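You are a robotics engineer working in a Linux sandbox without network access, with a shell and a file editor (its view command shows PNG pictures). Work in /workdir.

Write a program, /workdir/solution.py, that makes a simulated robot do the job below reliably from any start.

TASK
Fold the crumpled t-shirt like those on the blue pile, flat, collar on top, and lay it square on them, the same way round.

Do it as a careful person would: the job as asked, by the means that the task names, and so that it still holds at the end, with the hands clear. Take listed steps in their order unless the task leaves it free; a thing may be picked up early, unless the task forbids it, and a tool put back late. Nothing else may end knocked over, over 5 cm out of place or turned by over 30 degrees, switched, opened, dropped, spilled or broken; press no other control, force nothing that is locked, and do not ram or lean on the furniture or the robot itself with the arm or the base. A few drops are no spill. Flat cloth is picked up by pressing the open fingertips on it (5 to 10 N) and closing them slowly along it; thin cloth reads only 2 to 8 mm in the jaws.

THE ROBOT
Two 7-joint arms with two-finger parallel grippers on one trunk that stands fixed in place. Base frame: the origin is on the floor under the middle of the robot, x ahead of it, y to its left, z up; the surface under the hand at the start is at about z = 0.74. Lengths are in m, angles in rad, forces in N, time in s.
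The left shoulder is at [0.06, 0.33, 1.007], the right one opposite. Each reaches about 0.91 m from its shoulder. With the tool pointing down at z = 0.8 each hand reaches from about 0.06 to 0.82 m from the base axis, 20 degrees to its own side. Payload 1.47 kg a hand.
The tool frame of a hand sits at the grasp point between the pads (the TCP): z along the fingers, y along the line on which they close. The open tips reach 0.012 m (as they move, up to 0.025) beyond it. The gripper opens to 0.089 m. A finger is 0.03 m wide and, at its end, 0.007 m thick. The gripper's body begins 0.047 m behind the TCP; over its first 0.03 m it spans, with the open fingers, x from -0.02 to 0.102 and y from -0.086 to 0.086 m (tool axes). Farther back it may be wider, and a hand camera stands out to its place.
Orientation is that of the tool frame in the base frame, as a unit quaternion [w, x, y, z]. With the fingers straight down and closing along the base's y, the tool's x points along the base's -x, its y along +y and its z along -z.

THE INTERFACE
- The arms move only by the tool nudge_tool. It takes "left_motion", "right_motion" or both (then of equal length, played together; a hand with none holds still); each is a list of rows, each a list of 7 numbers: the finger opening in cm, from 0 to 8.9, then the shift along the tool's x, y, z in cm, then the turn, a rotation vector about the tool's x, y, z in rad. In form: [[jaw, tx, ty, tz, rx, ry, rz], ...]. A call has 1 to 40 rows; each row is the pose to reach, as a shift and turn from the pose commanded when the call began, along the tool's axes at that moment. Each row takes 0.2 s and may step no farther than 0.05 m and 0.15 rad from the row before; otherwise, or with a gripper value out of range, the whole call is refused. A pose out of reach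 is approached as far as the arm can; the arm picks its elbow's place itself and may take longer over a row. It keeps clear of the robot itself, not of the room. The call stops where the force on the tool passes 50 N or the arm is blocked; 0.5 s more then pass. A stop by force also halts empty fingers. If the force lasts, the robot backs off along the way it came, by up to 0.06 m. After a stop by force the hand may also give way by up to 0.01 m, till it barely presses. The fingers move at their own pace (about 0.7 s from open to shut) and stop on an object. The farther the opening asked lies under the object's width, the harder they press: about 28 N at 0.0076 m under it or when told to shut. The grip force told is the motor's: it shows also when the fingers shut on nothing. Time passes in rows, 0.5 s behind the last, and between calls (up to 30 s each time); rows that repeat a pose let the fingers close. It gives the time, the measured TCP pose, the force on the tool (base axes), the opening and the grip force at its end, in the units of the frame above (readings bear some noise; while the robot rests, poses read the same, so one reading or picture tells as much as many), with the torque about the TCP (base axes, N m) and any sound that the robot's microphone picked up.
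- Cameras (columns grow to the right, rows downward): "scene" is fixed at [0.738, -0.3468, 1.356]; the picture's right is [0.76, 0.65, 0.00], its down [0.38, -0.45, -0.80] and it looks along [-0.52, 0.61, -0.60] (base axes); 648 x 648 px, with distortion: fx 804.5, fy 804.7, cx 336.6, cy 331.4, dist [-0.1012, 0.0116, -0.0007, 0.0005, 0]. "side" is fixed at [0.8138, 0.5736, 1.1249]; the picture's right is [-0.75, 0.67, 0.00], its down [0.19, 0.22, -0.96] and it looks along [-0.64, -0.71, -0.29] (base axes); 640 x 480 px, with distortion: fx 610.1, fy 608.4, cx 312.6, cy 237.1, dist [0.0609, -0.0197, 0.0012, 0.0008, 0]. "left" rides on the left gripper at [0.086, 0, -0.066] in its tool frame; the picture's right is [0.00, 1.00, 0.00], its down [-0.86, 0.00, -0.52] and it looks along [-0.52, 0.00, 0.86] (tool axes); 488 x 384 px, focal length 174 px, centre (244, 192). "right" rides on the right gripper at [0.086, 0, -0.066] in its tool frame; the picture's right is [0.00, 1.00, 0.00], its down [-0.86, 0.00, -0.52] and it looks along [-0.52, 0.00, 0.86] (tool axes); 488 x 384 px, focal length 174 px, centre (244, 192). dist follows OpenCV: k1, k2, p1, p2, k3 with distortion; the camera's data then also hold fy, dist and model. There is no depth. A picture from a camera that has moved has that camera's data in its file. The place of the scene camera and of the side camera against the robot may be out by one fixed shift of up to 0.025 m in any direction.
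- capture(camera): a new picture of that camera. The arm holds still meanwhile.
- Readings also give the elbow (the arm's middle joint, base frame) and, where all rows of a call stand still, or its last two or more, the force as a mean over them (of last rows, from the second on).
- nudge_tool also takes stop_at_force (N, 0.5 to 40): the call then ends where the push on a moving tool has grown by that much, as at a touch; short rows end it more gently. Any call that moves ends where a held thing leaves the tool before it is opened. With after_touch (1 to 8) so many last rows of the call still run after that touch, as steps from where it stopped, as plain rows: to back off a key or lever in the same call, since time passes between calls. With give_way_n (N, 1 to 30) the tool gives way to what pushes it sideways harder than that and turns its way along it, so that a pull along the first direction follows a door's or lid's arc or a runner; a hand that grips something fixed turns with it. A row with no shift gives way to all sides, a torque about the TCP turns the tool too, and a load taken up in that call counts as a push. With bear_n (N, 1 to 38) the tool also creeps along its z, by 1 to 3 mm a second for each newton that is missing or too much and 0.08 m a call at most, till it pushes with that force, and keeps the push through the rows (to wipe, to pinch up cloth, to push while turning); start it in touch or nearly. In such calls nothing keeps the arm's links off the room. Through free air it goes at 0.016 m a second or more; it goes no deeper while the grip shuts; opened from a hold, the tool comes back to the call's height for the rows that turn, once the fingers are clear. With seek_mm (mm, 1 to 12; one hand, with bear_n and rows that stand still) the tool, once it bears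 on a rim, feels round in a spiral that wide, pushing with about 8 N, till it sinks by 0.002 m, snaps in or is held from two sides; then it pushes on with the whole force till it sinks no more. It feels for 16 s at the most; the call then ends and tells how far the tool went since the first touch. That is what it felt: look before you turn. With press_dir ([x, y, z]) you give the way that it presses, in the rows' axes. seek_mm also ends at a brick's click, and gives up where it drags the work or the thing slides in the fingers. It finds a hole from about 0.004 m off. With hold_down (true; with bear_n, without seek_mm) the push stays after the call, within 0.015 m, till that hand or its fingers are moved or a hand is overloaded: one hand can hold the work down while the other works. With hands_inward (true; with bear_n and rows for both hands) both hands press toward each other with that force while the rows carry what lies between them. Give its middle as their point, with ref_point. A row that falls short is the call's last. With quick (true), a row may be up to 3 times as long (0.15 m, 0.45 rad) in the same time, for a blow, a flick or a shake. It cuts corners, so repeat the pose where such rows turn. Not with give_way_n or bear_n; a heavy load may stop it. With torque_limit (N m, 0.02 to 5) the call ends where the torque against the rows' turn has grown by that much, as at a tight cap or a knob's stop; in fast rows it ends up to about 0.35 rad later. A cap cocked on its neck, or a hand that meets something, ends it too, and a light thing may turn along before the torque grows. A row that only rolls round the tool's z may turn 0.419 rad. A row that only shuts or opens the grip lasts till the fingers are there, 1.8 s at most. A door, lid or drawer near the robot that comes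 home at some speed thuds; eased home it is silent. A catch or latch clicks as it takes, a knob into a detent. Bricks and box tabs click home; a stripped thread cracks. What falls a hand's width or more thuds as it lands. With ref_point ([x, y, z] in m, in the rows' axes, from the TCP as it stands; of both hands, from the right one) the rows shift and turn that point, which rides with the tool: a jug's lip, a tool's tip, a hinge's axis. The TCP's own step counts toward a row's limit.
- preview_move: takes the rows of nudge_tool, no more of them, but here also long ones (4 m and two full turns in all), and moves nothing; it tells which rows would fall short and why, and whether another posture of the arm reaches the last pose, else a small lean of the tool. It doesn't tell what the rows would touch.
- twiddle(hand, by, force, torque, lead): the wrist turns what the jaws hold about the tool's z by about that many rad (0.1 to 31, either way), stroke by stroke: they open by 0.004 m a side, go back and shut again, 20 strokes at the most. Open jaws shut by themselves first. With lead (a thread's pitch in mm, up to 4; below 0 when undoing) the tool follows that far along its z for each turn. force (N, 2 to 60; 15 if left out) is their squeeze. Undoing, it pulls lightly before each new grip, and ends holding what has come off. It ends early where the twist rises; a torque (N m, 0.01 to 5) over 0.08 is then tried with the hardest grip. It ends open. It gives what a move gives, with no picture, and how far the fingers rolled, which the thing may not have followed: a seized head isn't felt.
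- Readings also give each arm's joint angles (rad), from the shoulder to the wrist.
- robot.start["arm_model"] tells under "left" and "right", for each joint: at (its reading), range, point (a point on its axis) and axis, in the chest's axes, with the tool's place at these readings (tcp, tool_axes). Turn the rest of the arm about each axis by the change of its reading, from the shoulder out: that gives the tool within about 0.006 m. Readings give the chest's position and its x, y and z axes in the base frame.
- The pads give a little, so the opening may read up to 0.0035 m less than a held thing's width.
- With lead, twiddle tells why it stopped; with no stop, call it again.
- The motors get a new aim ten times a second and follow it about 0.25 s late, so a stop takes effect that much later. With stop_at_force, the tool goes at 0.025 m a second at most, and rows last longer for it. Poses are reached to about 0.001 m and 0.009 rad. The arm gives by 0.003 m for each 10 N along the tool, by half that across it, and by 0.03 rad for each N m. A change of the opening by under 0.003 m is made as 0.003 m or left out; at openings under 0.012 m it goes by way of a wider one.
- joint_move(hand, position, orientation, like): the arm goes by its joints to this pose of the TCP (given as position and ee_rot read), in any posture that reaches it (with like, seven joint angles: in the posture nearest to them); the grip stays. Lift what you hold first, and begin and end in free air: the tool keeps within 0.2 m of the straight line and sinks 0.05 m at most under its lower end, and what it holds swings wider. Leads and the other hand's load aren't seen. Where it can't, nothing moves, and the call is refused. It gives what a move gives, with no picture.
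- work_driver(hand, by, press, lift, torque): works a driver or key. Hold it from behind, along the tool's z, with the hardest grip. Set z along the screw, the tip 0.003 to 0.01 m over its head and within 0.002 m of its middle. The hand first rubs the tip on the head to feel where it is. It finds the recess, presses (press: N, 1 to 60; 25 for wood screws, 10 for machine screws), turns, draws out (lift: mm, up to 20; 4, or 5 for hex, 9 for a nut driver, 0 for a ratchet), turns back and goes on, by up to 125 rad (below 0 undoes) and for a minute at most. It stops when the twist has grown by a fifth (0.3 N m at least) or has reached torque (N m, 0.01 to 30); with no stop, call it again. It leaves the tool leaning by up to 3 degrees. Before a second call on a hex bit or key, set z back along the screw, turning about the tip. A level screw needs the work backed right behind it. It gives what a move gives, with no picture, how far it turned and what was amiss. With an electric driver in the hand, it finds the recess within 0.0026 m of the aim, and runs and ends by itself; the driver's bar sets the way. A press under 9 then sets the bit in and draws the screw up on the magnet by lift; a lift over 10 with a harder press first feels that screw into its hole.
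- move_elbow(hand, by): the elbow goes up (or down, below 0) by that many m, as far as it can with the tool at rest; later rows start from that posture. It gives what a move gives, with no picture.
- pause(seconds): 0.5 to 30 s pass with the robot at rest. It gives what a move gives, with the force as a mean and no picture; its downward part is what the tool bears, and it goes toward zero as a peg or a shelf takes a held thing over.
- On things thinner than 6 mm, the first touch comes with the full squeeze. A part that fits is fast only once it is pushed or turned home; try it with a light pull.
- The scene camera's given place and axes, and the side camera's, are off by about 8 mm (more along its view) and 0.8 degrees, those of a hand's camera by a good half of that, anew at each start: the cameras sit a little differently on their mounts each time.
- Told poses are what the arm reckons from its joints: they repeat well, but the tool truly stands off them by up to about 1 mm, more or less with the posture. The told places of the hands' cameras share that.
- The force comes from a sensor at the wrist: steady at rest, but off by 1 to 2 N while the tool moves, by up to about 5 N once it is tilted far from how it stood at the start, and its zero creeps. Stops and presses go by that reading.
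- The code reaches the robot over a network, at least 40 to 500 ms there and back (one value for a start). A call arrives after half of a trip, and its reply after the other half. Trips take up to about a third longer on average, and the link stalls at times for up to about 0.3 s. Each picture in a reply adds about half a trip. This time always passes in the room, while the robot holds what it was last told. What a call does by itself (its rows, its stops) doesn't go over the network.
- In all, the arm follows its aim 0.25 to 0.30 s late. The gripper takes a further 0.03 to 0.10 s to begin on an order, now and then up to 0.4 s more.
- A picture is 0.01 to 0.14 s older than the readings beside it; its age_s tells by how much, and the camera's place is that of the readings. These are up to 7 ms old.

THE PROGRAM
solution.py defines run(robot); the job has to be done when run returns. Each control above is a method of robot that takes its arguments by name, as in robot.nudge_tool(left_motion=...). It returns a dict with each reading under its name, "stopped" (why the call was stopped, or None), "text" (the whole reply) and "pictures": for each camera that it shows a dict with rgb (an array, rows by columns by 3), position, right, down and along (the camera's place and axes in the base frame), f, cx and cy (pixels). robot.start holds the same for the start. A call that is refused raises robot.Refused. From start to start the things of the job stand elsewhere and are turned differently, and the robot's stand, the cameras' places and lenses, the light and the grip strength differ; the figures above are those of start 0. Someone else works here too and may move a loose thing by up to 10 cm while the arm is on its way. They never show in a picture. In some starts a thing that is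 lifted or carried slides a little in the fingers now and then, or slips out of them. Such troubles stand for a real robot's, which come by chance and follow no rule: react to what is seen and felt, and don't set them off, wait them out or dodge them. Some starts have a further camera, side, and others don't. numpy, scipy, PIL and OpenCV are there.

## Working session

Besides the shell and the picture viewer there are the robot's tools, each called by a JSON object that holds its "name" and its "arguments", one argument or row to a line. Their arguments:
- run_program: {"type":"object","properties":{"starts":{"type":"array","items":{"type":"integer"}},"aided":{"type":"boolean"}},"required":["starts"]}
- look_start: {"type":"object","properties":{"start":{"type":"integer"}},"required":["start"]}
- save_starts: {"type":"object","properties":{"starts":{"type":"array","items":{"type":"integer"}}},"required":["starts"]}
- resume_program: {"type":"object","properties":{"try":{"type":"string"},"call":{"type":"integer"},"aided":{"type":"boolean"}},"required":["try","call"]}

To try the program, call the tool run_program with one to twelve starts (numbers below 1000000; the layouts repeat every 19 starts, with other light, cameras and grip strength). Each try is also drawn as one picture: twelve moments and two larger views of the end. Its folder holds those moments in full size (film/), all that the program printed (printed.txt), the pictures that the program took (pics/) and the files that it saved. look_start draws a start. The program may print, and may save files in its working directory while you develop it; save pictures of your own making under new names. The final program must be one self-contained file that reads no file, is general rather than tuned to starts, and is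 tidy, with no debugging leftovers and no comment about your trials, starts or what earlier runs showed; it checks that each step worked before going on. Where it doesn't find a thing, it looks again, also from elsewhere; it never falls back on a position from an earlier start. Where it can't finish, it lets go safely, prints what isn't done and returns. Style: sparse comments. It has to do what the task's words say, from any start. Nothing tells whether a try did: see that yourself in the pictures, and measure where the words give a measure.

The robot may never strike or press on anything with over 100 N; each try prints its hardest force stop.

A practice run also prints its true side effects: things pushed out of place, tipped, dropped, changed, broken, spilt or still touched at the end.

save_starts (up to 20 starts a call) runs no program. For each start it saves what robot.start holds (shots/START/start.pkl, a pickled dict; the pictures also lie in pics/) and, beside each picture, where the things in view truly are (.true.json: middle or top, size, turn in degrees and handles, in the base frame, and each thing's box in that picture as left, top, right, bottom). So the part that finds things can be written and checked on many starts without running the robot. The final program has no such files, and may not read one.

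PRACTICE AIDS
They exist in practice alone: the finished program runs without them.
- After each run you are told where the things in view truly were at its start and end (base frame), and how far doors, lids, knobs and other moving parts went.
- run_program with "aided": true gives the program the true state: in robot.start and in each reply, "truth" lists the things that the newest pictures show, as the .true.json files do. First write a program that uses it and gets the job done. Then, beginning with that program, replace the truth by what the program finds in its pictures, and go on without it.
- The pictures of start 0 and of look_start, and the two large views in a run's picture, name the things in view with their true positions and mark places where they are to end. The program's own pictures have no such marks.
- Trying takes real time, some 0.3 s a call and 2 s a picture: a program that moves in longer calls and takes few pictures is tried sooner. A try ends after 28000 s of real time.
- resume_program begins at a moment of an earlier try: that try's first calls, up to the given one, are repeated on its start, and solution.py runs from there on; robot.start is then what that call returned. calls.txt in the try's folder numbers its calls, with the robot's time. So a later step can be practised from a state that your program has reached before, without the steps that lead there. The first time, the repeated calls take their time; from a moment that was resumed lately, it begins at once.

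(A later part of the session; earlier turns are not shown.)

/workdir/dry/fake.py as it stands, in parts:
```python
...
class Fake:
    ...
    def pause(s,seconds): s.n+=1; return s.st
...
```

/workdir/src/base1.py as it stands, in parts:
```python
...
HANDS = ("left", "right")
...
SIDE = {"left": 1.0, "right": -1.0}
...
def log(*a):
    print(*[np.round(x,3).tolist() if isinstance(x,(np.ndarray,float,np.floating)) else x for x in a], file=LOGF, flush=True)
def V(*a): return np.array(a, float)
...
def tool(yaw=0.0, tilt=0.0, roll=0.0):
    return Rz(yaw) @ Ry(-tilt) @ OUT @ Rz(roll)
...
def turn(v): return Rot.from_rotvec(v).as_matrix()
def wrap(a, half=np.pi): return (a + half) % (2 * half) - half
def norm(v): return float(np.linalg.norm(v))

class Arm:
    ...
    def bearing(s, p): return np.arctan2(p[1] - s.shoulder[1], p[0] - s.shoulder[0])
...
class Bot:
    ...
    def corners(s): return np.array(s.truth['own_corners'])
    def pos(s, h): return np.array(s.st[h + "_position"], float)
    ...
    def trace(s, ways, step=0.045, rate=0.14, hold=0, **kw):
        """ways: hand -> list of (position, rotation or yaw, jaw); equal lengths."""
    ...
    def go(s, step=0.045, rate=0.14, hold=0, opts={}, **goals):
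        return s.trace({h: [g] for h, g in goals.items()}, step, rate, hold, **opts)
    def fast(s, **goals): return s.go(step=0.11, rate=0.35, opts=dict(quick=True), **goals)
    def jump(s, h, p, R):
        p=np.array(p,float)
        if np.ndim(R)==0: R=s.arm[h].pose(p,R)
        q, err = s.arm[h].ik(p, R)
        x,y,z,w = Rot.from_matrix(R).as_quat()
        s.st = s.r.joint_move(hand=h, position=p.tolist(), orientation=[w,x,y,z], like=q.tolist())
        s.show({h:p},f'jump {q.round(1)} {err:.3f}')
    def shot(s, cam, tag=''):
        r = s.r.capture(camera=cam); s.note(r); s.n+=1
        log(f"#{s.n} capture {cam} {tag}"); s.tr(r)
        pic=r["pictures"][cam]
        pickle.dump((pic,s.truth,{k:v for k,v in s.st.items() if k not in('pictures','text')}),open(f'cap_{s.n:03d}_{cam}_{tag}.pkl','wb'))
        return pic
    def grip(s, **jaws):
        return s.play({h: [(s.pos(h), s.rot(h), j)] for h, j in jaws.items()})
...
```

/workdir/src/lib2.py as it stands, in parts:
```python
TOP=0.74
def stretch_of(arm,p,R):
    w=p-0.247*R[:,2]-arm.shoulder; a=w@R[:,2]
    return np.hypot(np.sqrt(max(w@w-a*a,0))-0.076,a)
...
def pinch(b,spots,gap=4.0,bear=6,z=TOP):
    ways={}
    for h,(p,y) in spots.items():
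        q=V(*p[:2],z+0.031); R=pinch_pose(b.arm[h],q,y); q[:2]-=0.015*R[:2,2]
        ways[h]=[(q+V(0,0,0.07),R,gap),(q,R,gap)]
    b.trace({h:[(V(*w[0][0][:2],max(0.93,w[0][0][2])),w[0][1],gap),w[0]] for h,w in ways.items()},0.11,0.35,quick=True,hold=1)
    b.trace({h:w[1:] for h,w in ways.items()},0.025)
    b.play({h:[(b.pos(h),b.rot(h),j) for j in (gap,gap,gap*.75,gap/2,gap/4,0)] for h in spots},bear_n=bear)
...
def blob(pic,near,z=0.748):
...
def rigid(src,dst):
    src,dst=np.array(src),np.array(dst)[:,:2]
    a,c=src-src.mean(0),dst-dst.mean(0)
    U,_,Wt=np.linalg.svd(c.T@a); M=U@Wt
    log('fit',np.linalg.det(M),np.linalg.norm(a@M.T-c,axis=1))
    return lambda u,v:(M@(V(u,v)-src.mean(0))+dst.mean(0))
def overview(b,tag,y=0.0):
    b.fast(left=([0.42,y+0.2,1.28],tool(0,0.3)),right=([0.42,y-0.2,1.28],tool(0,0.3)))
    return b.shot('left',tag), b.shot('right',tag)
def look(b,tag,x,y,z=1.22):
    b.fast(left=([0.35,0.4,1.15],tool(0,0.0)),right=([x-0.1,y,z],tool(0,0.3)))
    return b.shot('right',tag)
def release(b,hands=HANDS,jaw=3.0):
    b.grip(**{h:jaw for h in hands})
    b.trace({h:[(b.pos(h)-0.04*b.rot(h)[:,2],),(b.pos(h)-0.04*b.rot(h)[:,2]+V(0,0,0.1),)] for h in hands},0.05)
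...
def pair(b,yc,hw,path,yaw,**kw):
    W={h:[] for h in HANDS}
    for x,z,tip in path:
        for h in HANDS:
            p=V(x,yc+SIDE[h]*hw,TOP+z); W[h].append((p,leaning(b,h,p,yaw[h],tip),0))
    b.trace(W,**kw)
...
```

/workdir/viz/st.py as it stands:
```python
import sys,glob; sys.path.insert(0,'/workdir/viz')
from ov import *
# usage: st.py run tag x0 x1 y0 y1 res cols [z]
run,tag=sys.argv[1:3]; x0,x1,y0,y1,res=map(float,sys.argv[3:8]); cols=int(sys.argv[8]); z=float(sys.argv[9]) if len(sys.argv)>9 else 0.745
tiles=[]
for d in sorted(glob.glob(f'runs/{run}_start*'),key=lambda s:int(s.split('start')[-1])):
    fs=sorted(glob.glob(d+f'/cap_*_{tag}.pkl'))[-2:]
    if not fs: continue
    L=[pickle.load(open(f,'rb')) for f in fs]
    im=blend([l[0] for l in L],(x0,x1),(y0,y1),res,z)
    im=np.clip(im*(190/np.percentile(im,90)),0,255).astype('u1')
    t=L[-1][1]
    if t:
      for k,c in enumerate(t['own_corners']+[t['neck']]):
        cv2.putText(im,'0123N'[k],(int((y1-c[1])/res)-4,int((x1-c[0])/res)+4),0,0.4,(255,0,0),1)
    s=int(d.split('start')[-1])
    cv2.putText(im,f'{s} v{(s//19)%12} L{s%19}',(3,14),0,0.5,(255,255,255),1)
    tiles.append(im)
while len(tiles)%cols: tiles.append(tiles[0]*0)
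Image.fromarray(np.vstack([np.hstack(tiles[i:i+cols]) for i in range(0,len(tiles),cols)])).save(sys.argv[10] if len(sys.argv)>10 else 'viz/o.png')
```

View /workdir/viz/o.png

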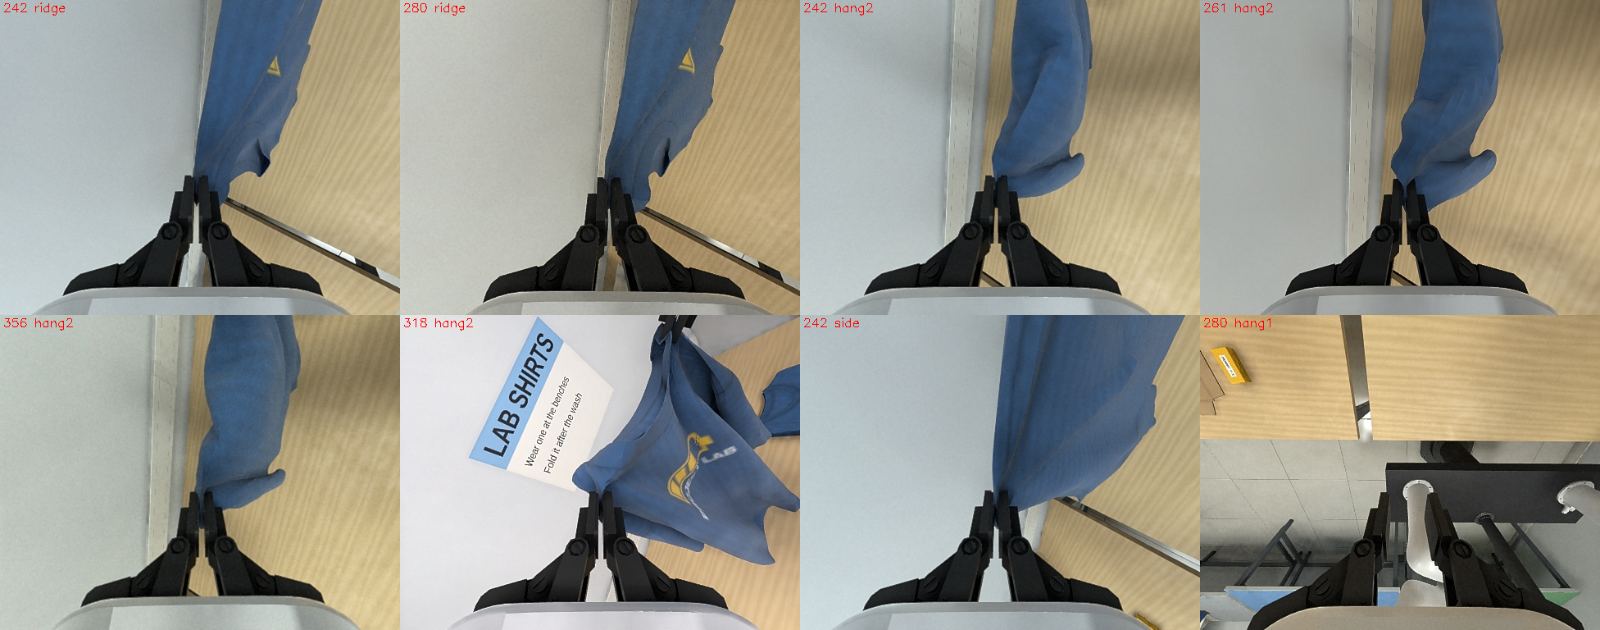

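View /workdir/runs/008_start356/film.png

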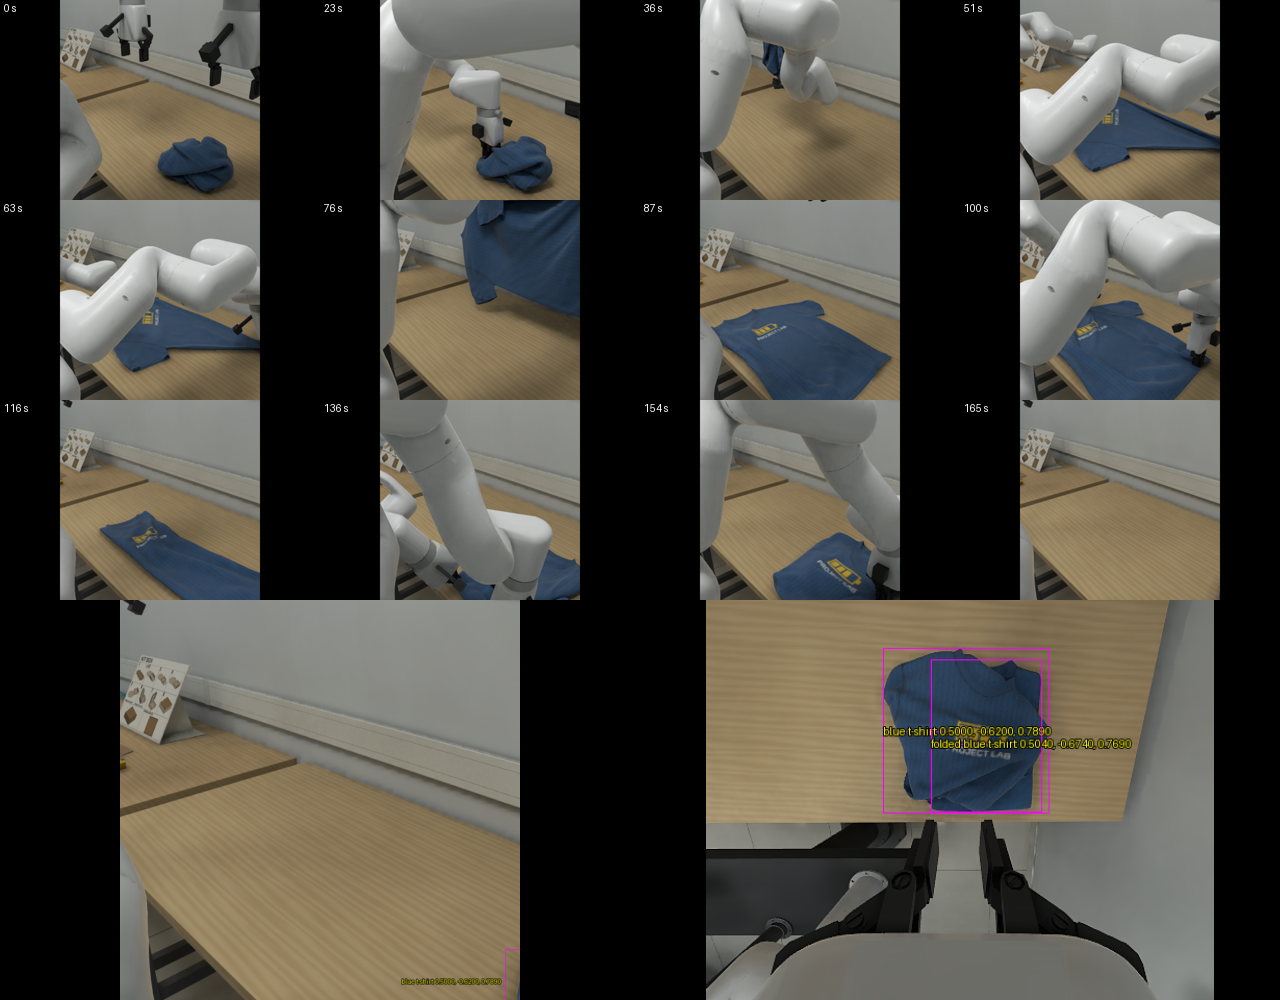

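```bash
cd /workdir; python3 - <<'E'
import pickle
s=pickle.load(open('shots/0/start.pkl','rb')); print(s['arm_model']['left']['range'])
E
cat > src/lib3.py <<'E'
def unit(a): return V(np.cos(a),np.sin(a),0)
def ang(v): return float(np.arctan2(v[1],v[0]))
def settle(arm,p,R):
    k=arm.bearing(p); ax=V(np.sin(k),-np.cos(k),0)
    near=stretch_of(arm,p,R)<0.4
    best=None
    for t in np.arange(0,1.9,0.04):
        Q=turn(ax*(-t if near else t))@R; d=stretch_of(arm,p,Q)
        if 0.205<d<0.61: return Q
        if best is None or d<best[0]-0.002: best=d,Q
    return best[1]
class Hold:
    def __init__(s,b,yaws):
        s.b=b; L,R=b.pos('left'),b.pos('right')
        s.c=(L+R)/2; s.hw=norm((L-R)[:2])/2; s.a=ang(L-R); s.tip=0.0
        s.off={h:wrap(yaws[h]-s.a) for h in HANDS}
    def poses(s,c,a,tip,hw):
        e=unit(a); out={}
        for h in HANDS:
            p=c+SIDE[h]*hw*e
            out[h]=(p,settle(s.b.arm[h],p,turn(-tip*e)@tool(a+s.off[h])),0)
        return out
    def move(s,ways,**kw):
        W={h:[] for h in HANDS}
        for c,a,tip in ways:
            a=s.a+wrap(a-s.a); n=int(max(1,abs(a-s.a)//0.25,norm(c-s.c)//0.12))
            for u in np.arange(1,n+1)/n:
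                for h,w in s.poses(s.c+u*(c-s.c),s.a+u*(a-s.a),s.tip+u*(tip-s.tip),s.hw).items(): W[h].append(w)
            s.c,s.a,s.tip=c,a,tip
        return s.b.trace(W,**kw)
    def tension(s,more,force=2.0):
        s.hw+=more; s.move([(s.c,s.a,s.tip)],step=0.01,stop_at_force=force)
        d=norm(s.b.pos('left')-s.b.pos('right'))/2; log('taut',s.hw-more,d); s.hw=d-0.002
    def lay(s,origin,a,z0,path,**kw):
        """path: (distance along the normal, height, tip)"""
        n=unit(a-np.pi/2)
        return s.move([(V(*origin[:2],z0+z)+d*n,a,t) for d,z,t in path],**kw)
def yaw_for(b,h,p,a):
    return min((a,a+np.pi,a-np.pi),key=lambda y:abs(b.arm[h].bearing(p)-y))
def take(b,L,R,yl,yr,**kw):
    pinch(b,{'left':(L,yl),'right':(R,yr)},**kw)
    return Hold(b,{'left':yl,'right':yr})
def push(b,h,x,y0,y1,tilt=0.0):
    sg=np.sign(y1-y0); R=tool(-sg*np.pi/2,-tilt)
    def at(y,z):
        p=V(x,y,z); return p,settle(b.arm[h],p,R),8.9
    b.trace({h:[at(y0-sg*0.03,1.0),at(y0-sg*0.03,0.83)]},0.11,0.35,quick=True,hold=1)
    b.trace({h:[at(y0-sg*0.03,0.758),at(y0,0.758)]},0.025)
    b.trace({h:[at(y,0.758) for y in np.linspace(y0,y1,5)[1:]]},0.03)
    b.trace({h:[at(y1-sg*0.03,0.76),at(y1-sg*0.04,0.9)]})
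E
cat > src/exp4.py <<'E'
def run(robot):
    b=Bot(robot)
    sid=int(os.getcwd().split('start')[-1]) if 'start' in os.getcwd() else robot.sid
    v=(sid//19)%12; log('variant',v)
    px,py=0.504,-0.674; x0=px-0.225; H=np.pi/2
    C=b.corners(); c=np.array(b.truth['centre'])
    tip=C[2]+0.015*(c-C[2])/norm(c-C[2])
    b.jump('left',[0.5,0.45,1.05],tool(-1.4,1.45))
    b.jump('right',[tip[0],tip[1],0.98],0.0)
    pinch(b,{'right':(tip,0.0)})
    b.go(right=([0.5,-0.05,1.05],0.3))
    b.fast(right=([0.52,-0.08,1.66],0.5))
    robot.pause(seconds=1.0); b.n+=1
    b.shot('left','hangS')
    p=b.corners()[0]+V(0,0,0.025); R=tool(-1.4,1.45); d=R[:,2]
    b.fast(left=(p-0.13*d,R,8.9))
    b.shot('left','near')
    p=b.corners()[0]+V(0,0,0.025)
    b.go(left=(p+0.01*d,R),step=0.03)
    b.grip(left=0)
    IN={'left':-H,'right':H}
    pair(b,0,0.33,[(0.42,0.56,0)],IN)
    pair(b,0,0.388,[(x0+0.02,0.50,0),(x0+0.04,0.46,0),(x0+0.17,0.38,0),(x0+0.29,0.27,0),(x0+0.39,0.16,0),(x0+0.46,0.08,0),(x0+0.50,0.045,0)],IN)
    release(b,jaw=5)
    overview(b,'diag')
    C=b.corners(); N=b.truth['neck']
    f=rigid([(0,0.022),(0.363,0.18),(0.235,0.68)],[N,C[3],C[0]])
    yw=-0.15; A=H-0.45; nA=unit(A-H); L=0.365
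    fold=V(x0+0.13,0.36,0)
    if v<8:
        u=(0.19,0.16,0.13)[v%3]; w=0.527*(u-0.076)+0.018
        l,r=f(u,w),f(-u,w); a=ang(l-r)
        g=take(b,l,r,a-np.pi,a)
        top=L-w+0.02; tot=0.68-w+0.02
        g.move([(V(*g.c[:2],TOP+0.3),g.a,0),(V(*(fold+0.38*nA)[:2],TOP+tot+0.04),A,0)])
        g.tension(0.02,1.5)
        b.shot('right','hang2')
        g.lay(fold,A,TOP,[(0.36,tot,0),(0.15,tot-0.08,0),(0.0,tot-0.18,0),(0.0,top+0.01,0),(0.15,top-0.13,0),(top-0.06,0.075,-0.3),(top-0.01,0.04,-0.5)])
    else:
        top=f(0.192,0.083); hem=C[0][:2]+0.025*(f(0.1,0.4)-C[0][:2])/norm(f(0.1,0.4)-C[0][:2])
        a=ang(hem-top)
        g=take(b,hem,top,a-np.pi,a)
        g.move([(V(*g.c[:2],TOP+0.3),g.a,0),(V(x0+0.02,0.0,TOP+0.61),H,0)])
        g.tension(0.02,1.5)
        g.lay(V(x0+0.50,0),H,TOP,[(-0.46,0.57,0),(-0.30,0.41,0),(-0.17,0.24,0),(-0.07,0.12,0),(0,0.04,-0.2)])
        release(b)
        overview(b,'flat')
        C=b.corners(); N=b.truth['neck']
        f=rigid([(0,0.022),(-0.235,0.68),(0.235,0.68),(-0.363,0.18)],[N,C[1],C[0],C[2]])
        u=0.215 if v%2 else 0.19
        l,r=f(u,L),f(-u,L); a=ang(l-r)
        g=take(b,l,r,a,a)
        g.move([(V(*g.c[:2],TOP+0.25),g.a,0),(V(0.55,0.05,TOP+0.44),A-0.4,0),(V(*(fold+0.42*nA)[:2],TOP+0.44),A,0)])
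        g.tension(0.02,1.5)
        b.shot('right','hang2')
        g.lay(fold,A,TOP,[(0.42,0.39,0),(0.27,0.29,0),(0.13,0.16,0),(0.04,0.07,0.2),(0,0.04,0.3)])
    release(b)
    b.fast(left=([0.40,0.3,1.25],tool(0,0.3)),right=([px,py,1.05],tool(-H)))
    b.shot('left','half')
    b.fast(left=([0.35,0.55,1.15],tool(0,0.0)))
    push(b,'right',px+0.005,py-0.16,yw-0.16)
    b.fast(left=([0.40,0.3,1.25],tool(0,0.3)),right=([px-0.12,yw-0.05,1.2],tool(0,0.3)))
    pic=b.shot('left','half2')
    r=robot.capture(camera='right'); b.n+=1
    P=[t for t in r.get('truth') or [] if 'folded' in t['name'] and t['centre'][2]>0.76]
    pc=V(*P[0]['centre']) if P else V(px,yw,0); pa=np.radians(P[0]['yaw']+90) if P else 0.0
    log('pile',pc,pa)
    C=b.corners(); N=np.array(b.truth['neck'])[:2]
    e=-nA[:2]; side=unit(A)[:2]*-1
    c=blob(pic,N+0.15*e); Lm=L
    if c is not None:
        u,w=(c-N)@side,(c-N)@e+0.022
        m=(abs(u)<0.17)&(w>0.3)&(w<0.46)
        if m.sum()>20:
            k=np.polyfit(u[m],w[m],1); Lm=k[1]; t=np.arctan(k[0]); e,side=e*np.cos(t)-side*np.sin(t),side*np.cos(t)+e*np.sin(t)
    vh=2*Lm-0.68; log('half',Lm,e,'hem v',(C[:2,:2]-N)@e+0.022,'u',(C[:2,:2]-N)@side)
    f=lambda u,w:N+u*side+(w-0.022)*e
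    gap,bear,along=[(4,6,0),(6,6,0),(6,10,0),(8,10,0),(7,8,1),(4,10,0)][v%6]
    vs=max(vh,0.035)+(0.022 if not along else 0.015)
    l,r=f(0.14,Lm-0.022),f(0.14,vs); a=ang(l-r)
    g=take(b,l,r,a-np.pi,a-np.pi+(H if along else 0),gap=gap,bear=bear,z=TOP+0.002)
    A2=np.pi+pa
    mid=pc+unit(pa)*(Lm/2-(Lm-0.022+vs)/2)+unit(pa+H)*0.143
    Z=0.78
    g.move([(V(*g.c[:2],TOP+0.3),g.a,0),(V(g.c[0],g.c[1]-0.1,Z+0.56),g.a+0.2,0),(V(mid[0],mid[1]-0.30,Z+0.56),A2,0)])
    g.tension(0.015,1.5)
    b.shot('left','ridge')
    over=(0.03,0.06)[v%2]
    g.lay(mid,A2,Z,[(-0.29,0.52,0),(-0.10,0.43,0),(over,0.35,0),(0.0,0.30,0),(-0.15,0.16,0),(-0.24,0.075,0.0),(-0.286,0.04,0.0)])
    release(b)
    look(b,'end',px,yw,1.15)
    if v%3==0:
        push(b,'right',px+0.005,yw+0.165,py+0.165,0.0)
        look(b,'back',px,py,1.15)
    log(time.time()%100000)
E
cat src/base1.py src/lib2.py src/lib3.py src/exp4.py > solution.py
cat > dry/d2.py <<'E'
import sys; sys.path.insert(0,'/workdir'); sys.path.insert(0,'/workdir/dry')
import solution, fake, numpy as np
class F(fake.Fake):
    def capture(s,camera):
        s.n+=1; s.k=getattr(s,'k',0)+1
        T={1:([[.567,-.073,.916],[.567,0,1.155],[.54,.07,1.675],[.5,.07,1.0]],[0,0,0]),
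           3:([[.78,.40,.74],[.55,.06,.74],[.77,-.38,.74],[.33,.12,.74]],[.47,-.23,.74])}
        half=([[.78,.40,.74],[.6,.06,.74],[.77,-.38,.74],[.33,.12,.74]],[.72,.21,.74])
        if s.v>=8: T[5]=([[.78,.30,.74],[.33,.31,.74],[.20,-.19,.74],[.6,-.1,.74]],[.56,-.35,.74]); T[8]=half
        else: T[6]=half
        if s.k in T: s.T=T[s.k]
        r=dict(s.st); r['truth']=[dict(name='blue t-shirt',own_corners=s.T[0],neck=s.T[1],lies_open=0,top_z=0)]
        p=dict(s.start['pictures']['right']); p['rgb']=p['rgb']*0; r['pictures']={camera:p}
        s.st=dict(s.st); s.st.pop('truth',None)
        return r
for v in (0,1,4,8,9):
    f=F(14,solution.Arm); f.sid=14+19*(12+v); f.v=v; solution.run(f); print(v,f.sid,f.st['time'],list(getattr(f,'bad',{}).items())[:5])
E
cd dry; rm -f log.txt; python3 d2.py | cut -c1-700; rm -f cap_*
```

```text
[[-3.05433, 3.05433], [-2.02458, 2.05949], [-3.05433, 3.05433], [-0.05236, 3.15905], [-3.05433, 3.05433], [-1.65806, 3.10669], [-3.05433, 3.05433]]
0 242 102.2 []
1 261 90.6 []
4 318 90.4 []
8 394 106.6 []
9 413 118.8 []
```

```bash
cd /workdir; sed -i 's/fold=V(x0+0.13,0.36,0)/fold=V(x0+0.13,0.39,0)/' src/exp4.py; cat src/base1.py src/lib2.py src/lib3.py src/exp4.py > solution.py; cd dry; python3 d2.py | cut -c1-300; rm -f cap_*; python3 -c "print([14+19*k for k in range(24,36)])"
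```

```text
0 242 102.4 []
1 261 90.4 []
4 318 90.2 []
8 394 106.8 []
9 413 119.0 []
[470, 489, 508, 527, 546, 565, 584, 603, 622, 641, 660, 679]
```

{"name": "run_program", "arguments": {
  "starts": [470,489,508,527,546,565,584,603,622,641,660,679],
  "aided": true
}}

```text
start 470: the program ran to its end; ended at 125 s after 56 calls; force stops 0; side effects: none; picture: runs/010_start470/film.png
truly, at the start (base frame, m): blue t-shirt middle [0.516, -0.257, 0.787], its own corners (two of the hem, then the upper outer ends) [[0.589, -0.301, 0.741], [0.572, -0.252, 0.741], [0.491, -0.135, 0.741], [0.591, -0.19, 0.741]], the middle of its top edge [0.536, -0.25, 0.838], 12% lying open; folded blue t-shirt middle [0.504, -0.674, 0.769], turned -89.0 degrees; folded blue t-shirt middle [0.521, -0.669, 0.749], turned -91.0 degrees
truly, at the end (base frame, m): blue t-shirt middle [0.665, -0.834, 0.776], its own corners (two of the hem, then the upper outer ends) [[0.702, -0.715, 0.743], [0.702, -0.825, 0.765], [0.715, -0.859, 0.748], [0.667, -0.78, 0.77]], the middle of its top edge [0.734, -0.777, 0.807], 16% lying open; folded blue t-shirt middle [0.494, -0.67, 0.769], turned -87.0 degrees; folded blue t-shirt middle [0.511, -0.666, 0.749], turned -91.0 degrees

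start 489: the program ran to its end; ended at 119 s after 50 calls; force stops 0; side effects: shirt pile was pushed out of place; picture: runs/010_start489/film.png
truly, at the start (base frame, m): blue t-shirt middle [0.516, -0.257, 0.787], its own corners (two of the hem, then the upper outer ends) [[0.589, -0.3, 0.741], [0.572, -0.252, 0.741], [0.491, -0.134, 0.741], [0.591, -0.189, 0.741]], the middle of its top edge [0.536, -0.25, 0.838], 12% lying open; folded blue t-shirt middle [0.504, -0.674, 0.769], turned -89.0 degrees; folded blue t-shirt middle [0.521, -0.669, 0.749], turned -91.0 degrees
truly, at the end (base frame, m): blue t-shirt middle [0.629, -0.341, 0.781], its own corners (two of the hem, then the upper outer ends) [[0.712, -0.349, 0.744], [0.693, -0.4, 0.752], [0.649, -0.385, 0.741], [0.627, -0.22, 0.781]], the middle of its top edge [0.751, -0.322, 0.747], 18% lying open; folded blue t-shirt middle [0.503, -0.149, 0.769], turned -88.0 degrees; folded blue t-shirt middle [0.517, -0.15, 0.749], turned -90.0 degrees

start 508: the program ran to its end; ended at 113 s after 50 calls; force stops 0; side effects: shirt pile was pushed out of place; picture: runs/010_start508/film.png
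truly, at the start (base frame, m): blue t-shirt middle [0.516, -0.257, 0.787], its own corners (two of the hem, then the upper outer ends) [[0.589, -0.3, 0.741], [0.572, -0.252, 0.741], [0.491, -0.134, 0.741], [0.591, -0.189, 0.741]], the middle of its top edge [0.536, -0.25, 0.838], 12% lying open; folded blue t-shirt middle [0.504, -0.674, 0.769], turned -89.0 degrees; folded blue t-shirt middle [0.521, -0.669, 0.749], turned -91.0 degrees
truly, at the end (base frame, m): blue t-shirt middle [0.504, 0.201, 0.764], its own corners (two of the hem, then the upper outer ends) [[0.766, 0.211, 0.742], [0.599, 0.143, 0.743], [0.451, 0.056, 0.741], [0.393, 0.265, 0.741]], the middle of its top edge [0.526, 0.15, 0.769], 22% lying open; folded blue t-shirt middle [0.501, -0.152, 0.769], turned -88.0 degrees; folded blue t-shirt middle [0.515, -0.151, 0.749], turned -89.0 degrees

start 527: the program ran to its end; ended at 127 s after 56 calls; force stops 1, the hardest at 50 N; side effects: none; picture: runs/010_start527/film.png
truly, at the start (base frame, m): blue t-shirt middle [0.516, -0.257, 0.787], its own corners (two of the hem, then the upper outer ends) [[0.589, -0.3, 0.741], [0.572, -0.252, 0.741], [0.491, -0.134, 0.741], [0.591, -0.189, 0.741]], the middle of its top edge [0.536, -0.25, 0.838], 12% lying open; folded blue t-shirt middle [0.504, -0.674, 0.769], turned -89.0 degrees; folded blue t-shirt middle [0.521, -0.669, 0.749], turned -91.0 degrees
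truly, at the end (base frame, m): blue t-shirt middle [0.636, -0.853, 0.774], its own corners (two of the hem, then the upper outer ends) [[0.749, -0.749, 0.748], [0.694, -0.867, 0.751], [0.687, -0.83, 0.744], [0.669, -0.774, 0.759]], the middle of its top edge [0.754, -0.827, 0.742], 18% lying open; folded blue t-shirt middle [0.494, -0.67, 0.769], turned -88.0 degrees; folded blue t-shirt middle [0.51, -0.667, 0.749], turned -91.0 degrees

start 546: the program ran to its end; ended at 126 s after 50 calls; force stops 0; side effects: shirt pile was pushed out of place; picture: runs/010_start546/film.png
truly, at the start (base frame, m): blue t-shirt middle [0.516, -0.257, 0.787], its own corners (two of the hem, then the upper outer ends) [[0.589, -0.3, 0.741], [0.572, -0.252, 0.741], [0.491, -0.134, 0.741], [0.591, -0.189, 0.741]], the middle of its top edge [0.536, -0.25, 0.838], 12% lying open; folded blue t-shirt middle [0.504, -0.674, 0.769], turned -89.0 degrees; folded blue t-shirt middle [0.521, -0.669, 0.749], turned -91.0 degrees
truly, at the end (base frame, m): blue t-shirt middle [0.611, -0.14, 0.802], its own corners (two of the hem, then the upper outer ends) [[0.72, -0.002, 0.762], [0.626, -0.319, 0.791], [0.595, -0.226, 0.79], [0.605, -0.084, 0.78]], the middle of its top edge [0.708, -0.164, 0.767], 19% lying open; folded blue t-shirt middle [0.507, -0.152, 0.769], turned -88.0 degrees; folded blue t-shirt middle [0.522, -0.153, 0.749], turned -90.0 degrees

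start 565: the program ran to its end; ended at 114 s after 50 calls; force stops 0; side effects: shirt pile was pushed out of place; picture: runs/010_start565/film.png
truly, at the start (base frame, m): blue t-shirt middle [0.516, -0.257, 0.787], its own corners (two of the hem, then the upper outer ends) [[0.589, -0.3, 0.741], [0.572, -0.252, 0.741], [0.491, -0.134, 0.741], [0.591, -0.189, 0.741]], the middle of its top edge [0.536, -0.25, 0.838], 12% lying open; folded blue t-shirt middle [0.504, -0.674, 0.769], turned -89.0 degrees; folded blue t-shirt middle [0.521, -0.669, 0.749], turned -91.0 degrees
truly, at the end (base frame, m): blue t-shirt middle [0.515, 0.202, 0.763], its own corners (two of the hem, then the upper outer ends) [[0.769, 0.261, 0.742], [0.624, 0.108, 0.744], [0.439, 0.071, 0.741], [0.404, 0.247, 0.741]], the middle of its top edge [0.528, 0.148, 0.779], 25% lying open; folded blue t-shirt middle [0.503, -0.153, 0.769], turned -89.0 degrees; folded blue t-shirt middle [0.517, -0.152, 0.749], turned -89.0 degrees

start 584: the program ran to its end; ended at 128 s after 56 calls; force stops 0; side effects: none; picture: runs/010_start584/film.png
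truly, at the start (base frame, m): blue t-shirt middle [0.516, -0.257, 0.787], its own corners (two of the hem, then the upper outer ends) [[0.589, -0.3, 0.741], [0.572, -0.252, 0.741], [0.491, -0.134, 0.741], [0.591, -0.189, 0.741]], the middle of its top edge [0.536, -0.25, 0.838], 12% lying open; folded blue t-shirt middle [0.504, -0.674, 0.769], turned -89.0 degrees; folded blue t-shirt middle [0.521, -0.669, 0.749], turned -91.0 degrees
truly, at the end (base frame, m): blue t-shirt middle [0.628, -0.749, 0.793], its own corners (two of the hem, then the upper outer ends) [[0.606, -0.512, 0.751], [0.524, -0.716, 0.781], [0.654, -0.844, 0.746], [0.559, -0.617, 0.806]], the middle of its top edge [0.756, -0.741, 0.746], 20% lying open; folded blue t-shirt middle [0.498, -0.667, 0.769], turned -89.0 degrees

start 603: the program ran to its end; ended at 106 s after 50 calls; force stops 0; side effects: shirt pile was pushed out of place; picture: runs/010_start603/film.png
truly, at the start (base frame, m): blue t-shirt middle [0.516, -0.257, 0.787], its own corners (two of the hem, then the upper outer ends) [[0.589, -0.3, 0.741], [0.572, -0.252, 0.741], [0.491, -0.134, 0.741], [0.591, -0.189, 0.741]], the middle of its top edge [0.536, -0.25, 0.838], 12% lying open; folded blue t-shirt middle [0.504, -0.674, 0.769], turned -89.0 degrees; folded blue t-shirt middle [0.521, -0.669, 0.749], turned -91.0 degrees
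truly, at the end (base frame, m): blue t-shirt middle [0.636, 0.414, 0.757], its own corners (two of the hem, then the upper outer ends) [[0.852, 0.34, 0.742], [0.6, 0.173, 0.745], [0.57, 0.268, 0.783], [0.701, 0.542, 0.753]], the middle of its top edge [0.615, 0.544, 0.74], 30% lying open; folded blue t-shirt middle [0.508, -0.151, 0.769], turned -90.0 degrees; folded blue t-shirt middle [0.521, -0.152, 0.749], turned -90.0 degrees

start 622: the program ran to its end; ended at 139 s after 61 calls; force stops 0; side effects: shirt pile was pushed out of place; picture: runs/010_start622/film.png
truly, at the start (base frame, m): blue t-shirt middle [0.516, -0.257, 0.787], its own corners (two of the hem, then the upper outer ends) [[0.589, -0.3, 0.741], [0.572, -0.252, 0.741], [0.491, -0.134, 0.741], [0.591, -0.189, 0.741]], the middle of its top edge [0.536, -0.25, 0.838], 12% lying open
truly, at the end (base frame, m): blue t-shirt middle [0.549, 0.114, 0.762], its own corners (two of the hem, then the upper outer ends) [[0.503, 0.159, 0.742], [0.554, 0.041, 0.741], [0.448, 0.084, 0.741], [0.696, 0.062, 0.778]], the middle of its top edge [0.586, -0.009, 0.741], 23% lying open; folded blue t-shirt middle [0.503, -0.151, 0.769], turned -89.0 degrees; folded blue t-shirt middle [0.517, -0.152, 0.749], turned -90.0 degrees
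truly, parts that move: brown kit box lid flap turns from 90 (shut) to 0 (open) degrees: 0 at the start, 0 to 0 on the way, 0 at the end

start 641: the program ran to its end; ended at 176 s after 67 calls; force stops 1, the hardest at 50 N; side effects: shirt pile was pushed out of place; picture: runs/010_start641/film.png
truly, at the start (base frame, m): blue t-shirt middle [0.516, -0.257, 0.787], its own corners (two of the hem, then the upper outer ends) [[0.589, -0.301, 0.741], [0.572, -0.252, 0.741], [0.491, -0.135, 0.741], [0.591, -0.19, 0.741]], the middle of its top edge [0.536, -0.25, 0.838], 12% lying open; folded blue t-shirt middle [0.504, -0.674, 0.769], turned -89.0 degrees; folded blue t-shirt middle [0.521, -0.669, 0.749], turned -91.0 degrees
truly, at the end (base frame, m): blue t-shirt middle [0.547, -0.422, 0.756], its own corners (two of the hem, then the upper outer ends) [[0.467, -0.375, 0.75], [0.535, -0.442, 0.755], [0.495, -0.455, 0.778], [0.779, -0.401, 0.741]], the middle of its top edge [0.579, -0.519, 0.741], 29% lying open; folded blue t-shirt middle [0.453, -0.673, 0.769], turned -111.0 degrees; folded blue t-shirt middle [0.464, -0.668, 0.749], turned -110.0 degrees
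truly, parts that move: brown kit box lid flap turns from 90 (shut) to 0 (open) degrees: 0 at the start, 0 to 0 on the way, 0 at the end

start 660: the program ran to its end; ended at 159 s after 61 calls; force stops 0; side effects: shirt pile was pushed out of place; picture: runs/010_start660/film.png
truly, at the start (base frame, m): blue t-shirt middle [0.516, -0.257, 0.787], its own corners (two of the hem, then the upper outer ends) [[0.589, -0.301, 0.741], [0.572, -0.252, 0.741], [0.491, -0.135, 0.741], [0.591, -0.19, 0.741]], the middle of its top edge [0.536, -0.25, 0.838], 12% lying open; folded blue t-shirt middle [0.504, -0.674, 0.769], turned -89.0 degrees; folded blue t-shirt middle [0.521, -0.669, 0.749], turned -91.0 degrees
truly, at the end (base frame, m): blue t-shirt middle [0.525, 0.098, 0.765], its own corners (two of the hem, then the upper outer ends) [[0.431, 0.162, 0.744], [0.529, 0.07, 0.754], [0.428, 0.102, 0.743], [0.55, 0.0, 0.785]], the middle of its top edge [0.559, 0.066, 0.746], 21% lying open; folded blue t-shirt middle [0.504, -0.154, 0.769], turned -86.0 degrees; folded blue t-shirt middle [0.514, -0.146, 0.749], turned -88.0 degrees
truly, parts that move: brown kit box lid flap turns from 90 (shut) to 0 (open) degrees: 0 at the start, 0 to 0 on the way, 0 at the end

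start 679: the program ran to its end; ended at 170 s after 62 calls; force stops 1, the hardest at 50 N; side effects: shirt pile was pushed out of place; picture: runs/010_start679/film.png
truly, at the start (base frame, m): blue t-shirt middle [0.516, -0.257, 0.787], its own corners (two of the hem, then the upper outer ends) [[0.589, -0.3, 0.741], [0.572, -0.252, 0.741], [0.491, -0.134, 0.741], [0.591, -0.189, 0.741]], the middle of its top edge [0.536, -0.25, 0.838], 12% lying open
truly, at the end (base frame, m): blue t-shirt middle [0.539, 0.103, 0.764], its own corners (two of the hem, then the upper outer ends) [[0.434, 0.147, 0.75], [0.562, 0.065, 0.774], [0.431, 0.088, 0.741], [0.788, 0.089, 0.744]], the middle of its top edge [0.592, 0.023, 0.749], 24% lying open; folded blue t-shirt middle [0.507, -0.148, 0.769], turned -89.0 degrees; folded blue t-shirt middle [0.521, -0.148, 0.749], turned -90.0 degrees
truly, parts that move: brown kit box lid flap turns from 90 (shut) to 0 (open) degrees: 0 at the start, 0 to 0 on the way, 0 at the end
```

```bash
cd /workdir; python3 viz/st.py 010 diag 0.22 1.0 -0.55 0.55 0.0036 6 0.745 viz/a.png; python3 viz/st.py 010 half 0.2 1.0 -0.15 0.75 0.0024 4 0.748 viz/b.png; grep STOP runs/010*/log.txt | grep -v "changed by as much" | cut -c1-220; grep -h "^taut\|^half\|^fit\|variant" runs/010*/log.txt | cut -c1-140 | head -60
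```

```text
runs/010_start527/log.txt:#42 t=97.3 real=1589 nudge6 {'bear_n': 10} STOP stopped in row 5 (left hand): the force on the tool passed its limit at 50 N (the readings are from after the stop); the commanded pose is now the
runs/010_start622/log.txt:#54 t=108.7 real=1827 nudge20 {} STOP stopped in row 3 (right hand): the held thing left the tool; the commanded pose is now the measured one
runs/010_start641/log.txt:#53 t=138.7 real=2078 nudge6 {'bear_n': 10} STOP stopped in row 4 (left hand): the force on the tool passed its limit at 50 N (the readings are from after the stop); the commanded pose is now th
runs/010_start641/log.txt:#65 t=172.6 real=2241 nudge4 {} STOP stopped in row 4 (right hand): the held thing left the tool; the commanded pose is now the measured one
runs/010_start660/log.txt:#53 t=139.2 real=2082 nudge6 {'bear_n': 8} STOP stopped in row 4 (right hand): the held thing left the tool; the commanded pose is now the measured one
runs/010_start679/log.txt:#52 t=125.7 real=1939 nudge3 {} STOP stopped in row 3 (right hand): the force on the tool passed its limit at 50 N (the readings are from after the stop); the commanded pose is now the measured 
runs/010_start679/log.txt:#54 t=130.4 real=1976 nudge20 {} STOP stopped in row 3 (right hand): the held thing left the tool; the commanded pose is now the measured one
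variant 0
fit -1.0 [0.014, 0.015, 0.014]
taut 0.189 0.196
half 0.365 [-0.9, 0.435] hem v [-0.064, 0.024] u [-0.195, 0.186]
taut 0.134 0.14
variant 1
fit -1.0 [0.013, 0.021, 0.019]
taut 0.159 0.169
half 0.365 [-0.9, 0.435] hem v [-0.063, 0.026] u [-0.19, 0.193]
taut 0.133 0.139
variant 2
fit -1.0 [0.016, 0.037, 0.039]
taut 0.13 0.15
half 0.365 [-0.9, 0.435] hem v [-0.166, -0.046] u [-0.158, -0.025]
taut 0.136 0.151
variant 3
fit -1.0 [0.014, 0.016, 0.015]
taut 0.19 0.201
half 0.365 [-0.9, 0.435] hem v [-0.033, 0.026] u [-0.215, 0.247]
taut 0.134 0.141
variant 4
fit -1.0 [0.014, 0.033, 0.026]
taut 0.16 0.172
half 0.365 [-0.9, 0.435] hem v [-0.063, 0.044] u [-0.141, 0.164]
taut 0.139 0.14
variant 5
fit -1.0 [0.018, 0.021, 0.028]
taut 0.13 0.149
half 0.365 [-0.9, 0.435] hem v [-0.144, -0.08] u [-0.207, -0.006]
taut 0.136 0.152
variant 6
fit -1.0 [0.014, 0.014, 0.009]
taut 0.19 0.201
half 0.365 [-0.9, 0.435] hem v [-0.034, 0.012] u [-0.21, 0.254]
taut 0.134 0.139
variant 7
fit -1.0 [0.016, 0.029, 0.033]
taut 0.16 0.165
half 0.365 [-0.9, 0.435] hem v [-0.28, -0.126] u [0.081, 0.341]
taut 0.136 0.146
variant 8
fit -1.0 [0.011, 0.017, 0.013]
taut 0.295 0.295
fit 1.0 [0.018, 0.028, 0.029, 0.02]
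taut 0.19 0.21
half 0.345 [-0.843, 0.539] hem v [0.182, 0.075] u [-0.097, -0.025]
taut 0.133 0.136
variant 9
fit -1.0 [0.013, 0.013, 0.006]
taut 0.282 0.302
fit 1.0 [0.027, 0.018, 0.021, 0.03]
taut 0.213 0.233
half 0.329 [-0.843, 0.538] hem v [0.182, 0.088] u [-0.044, -0.025]
taut 0.125 0.14
variant 10
fit -1.0 [0.012, 0.016, 0.008]
taut 0.283 0.303
fit 1.0 [0.023, 0.025, 0.03, 0.028]
taut 0.187 0.207
half 0.303 [-0.742, 0.671] hem v [0.181, 0.047] u [0.013, 0.017]
```

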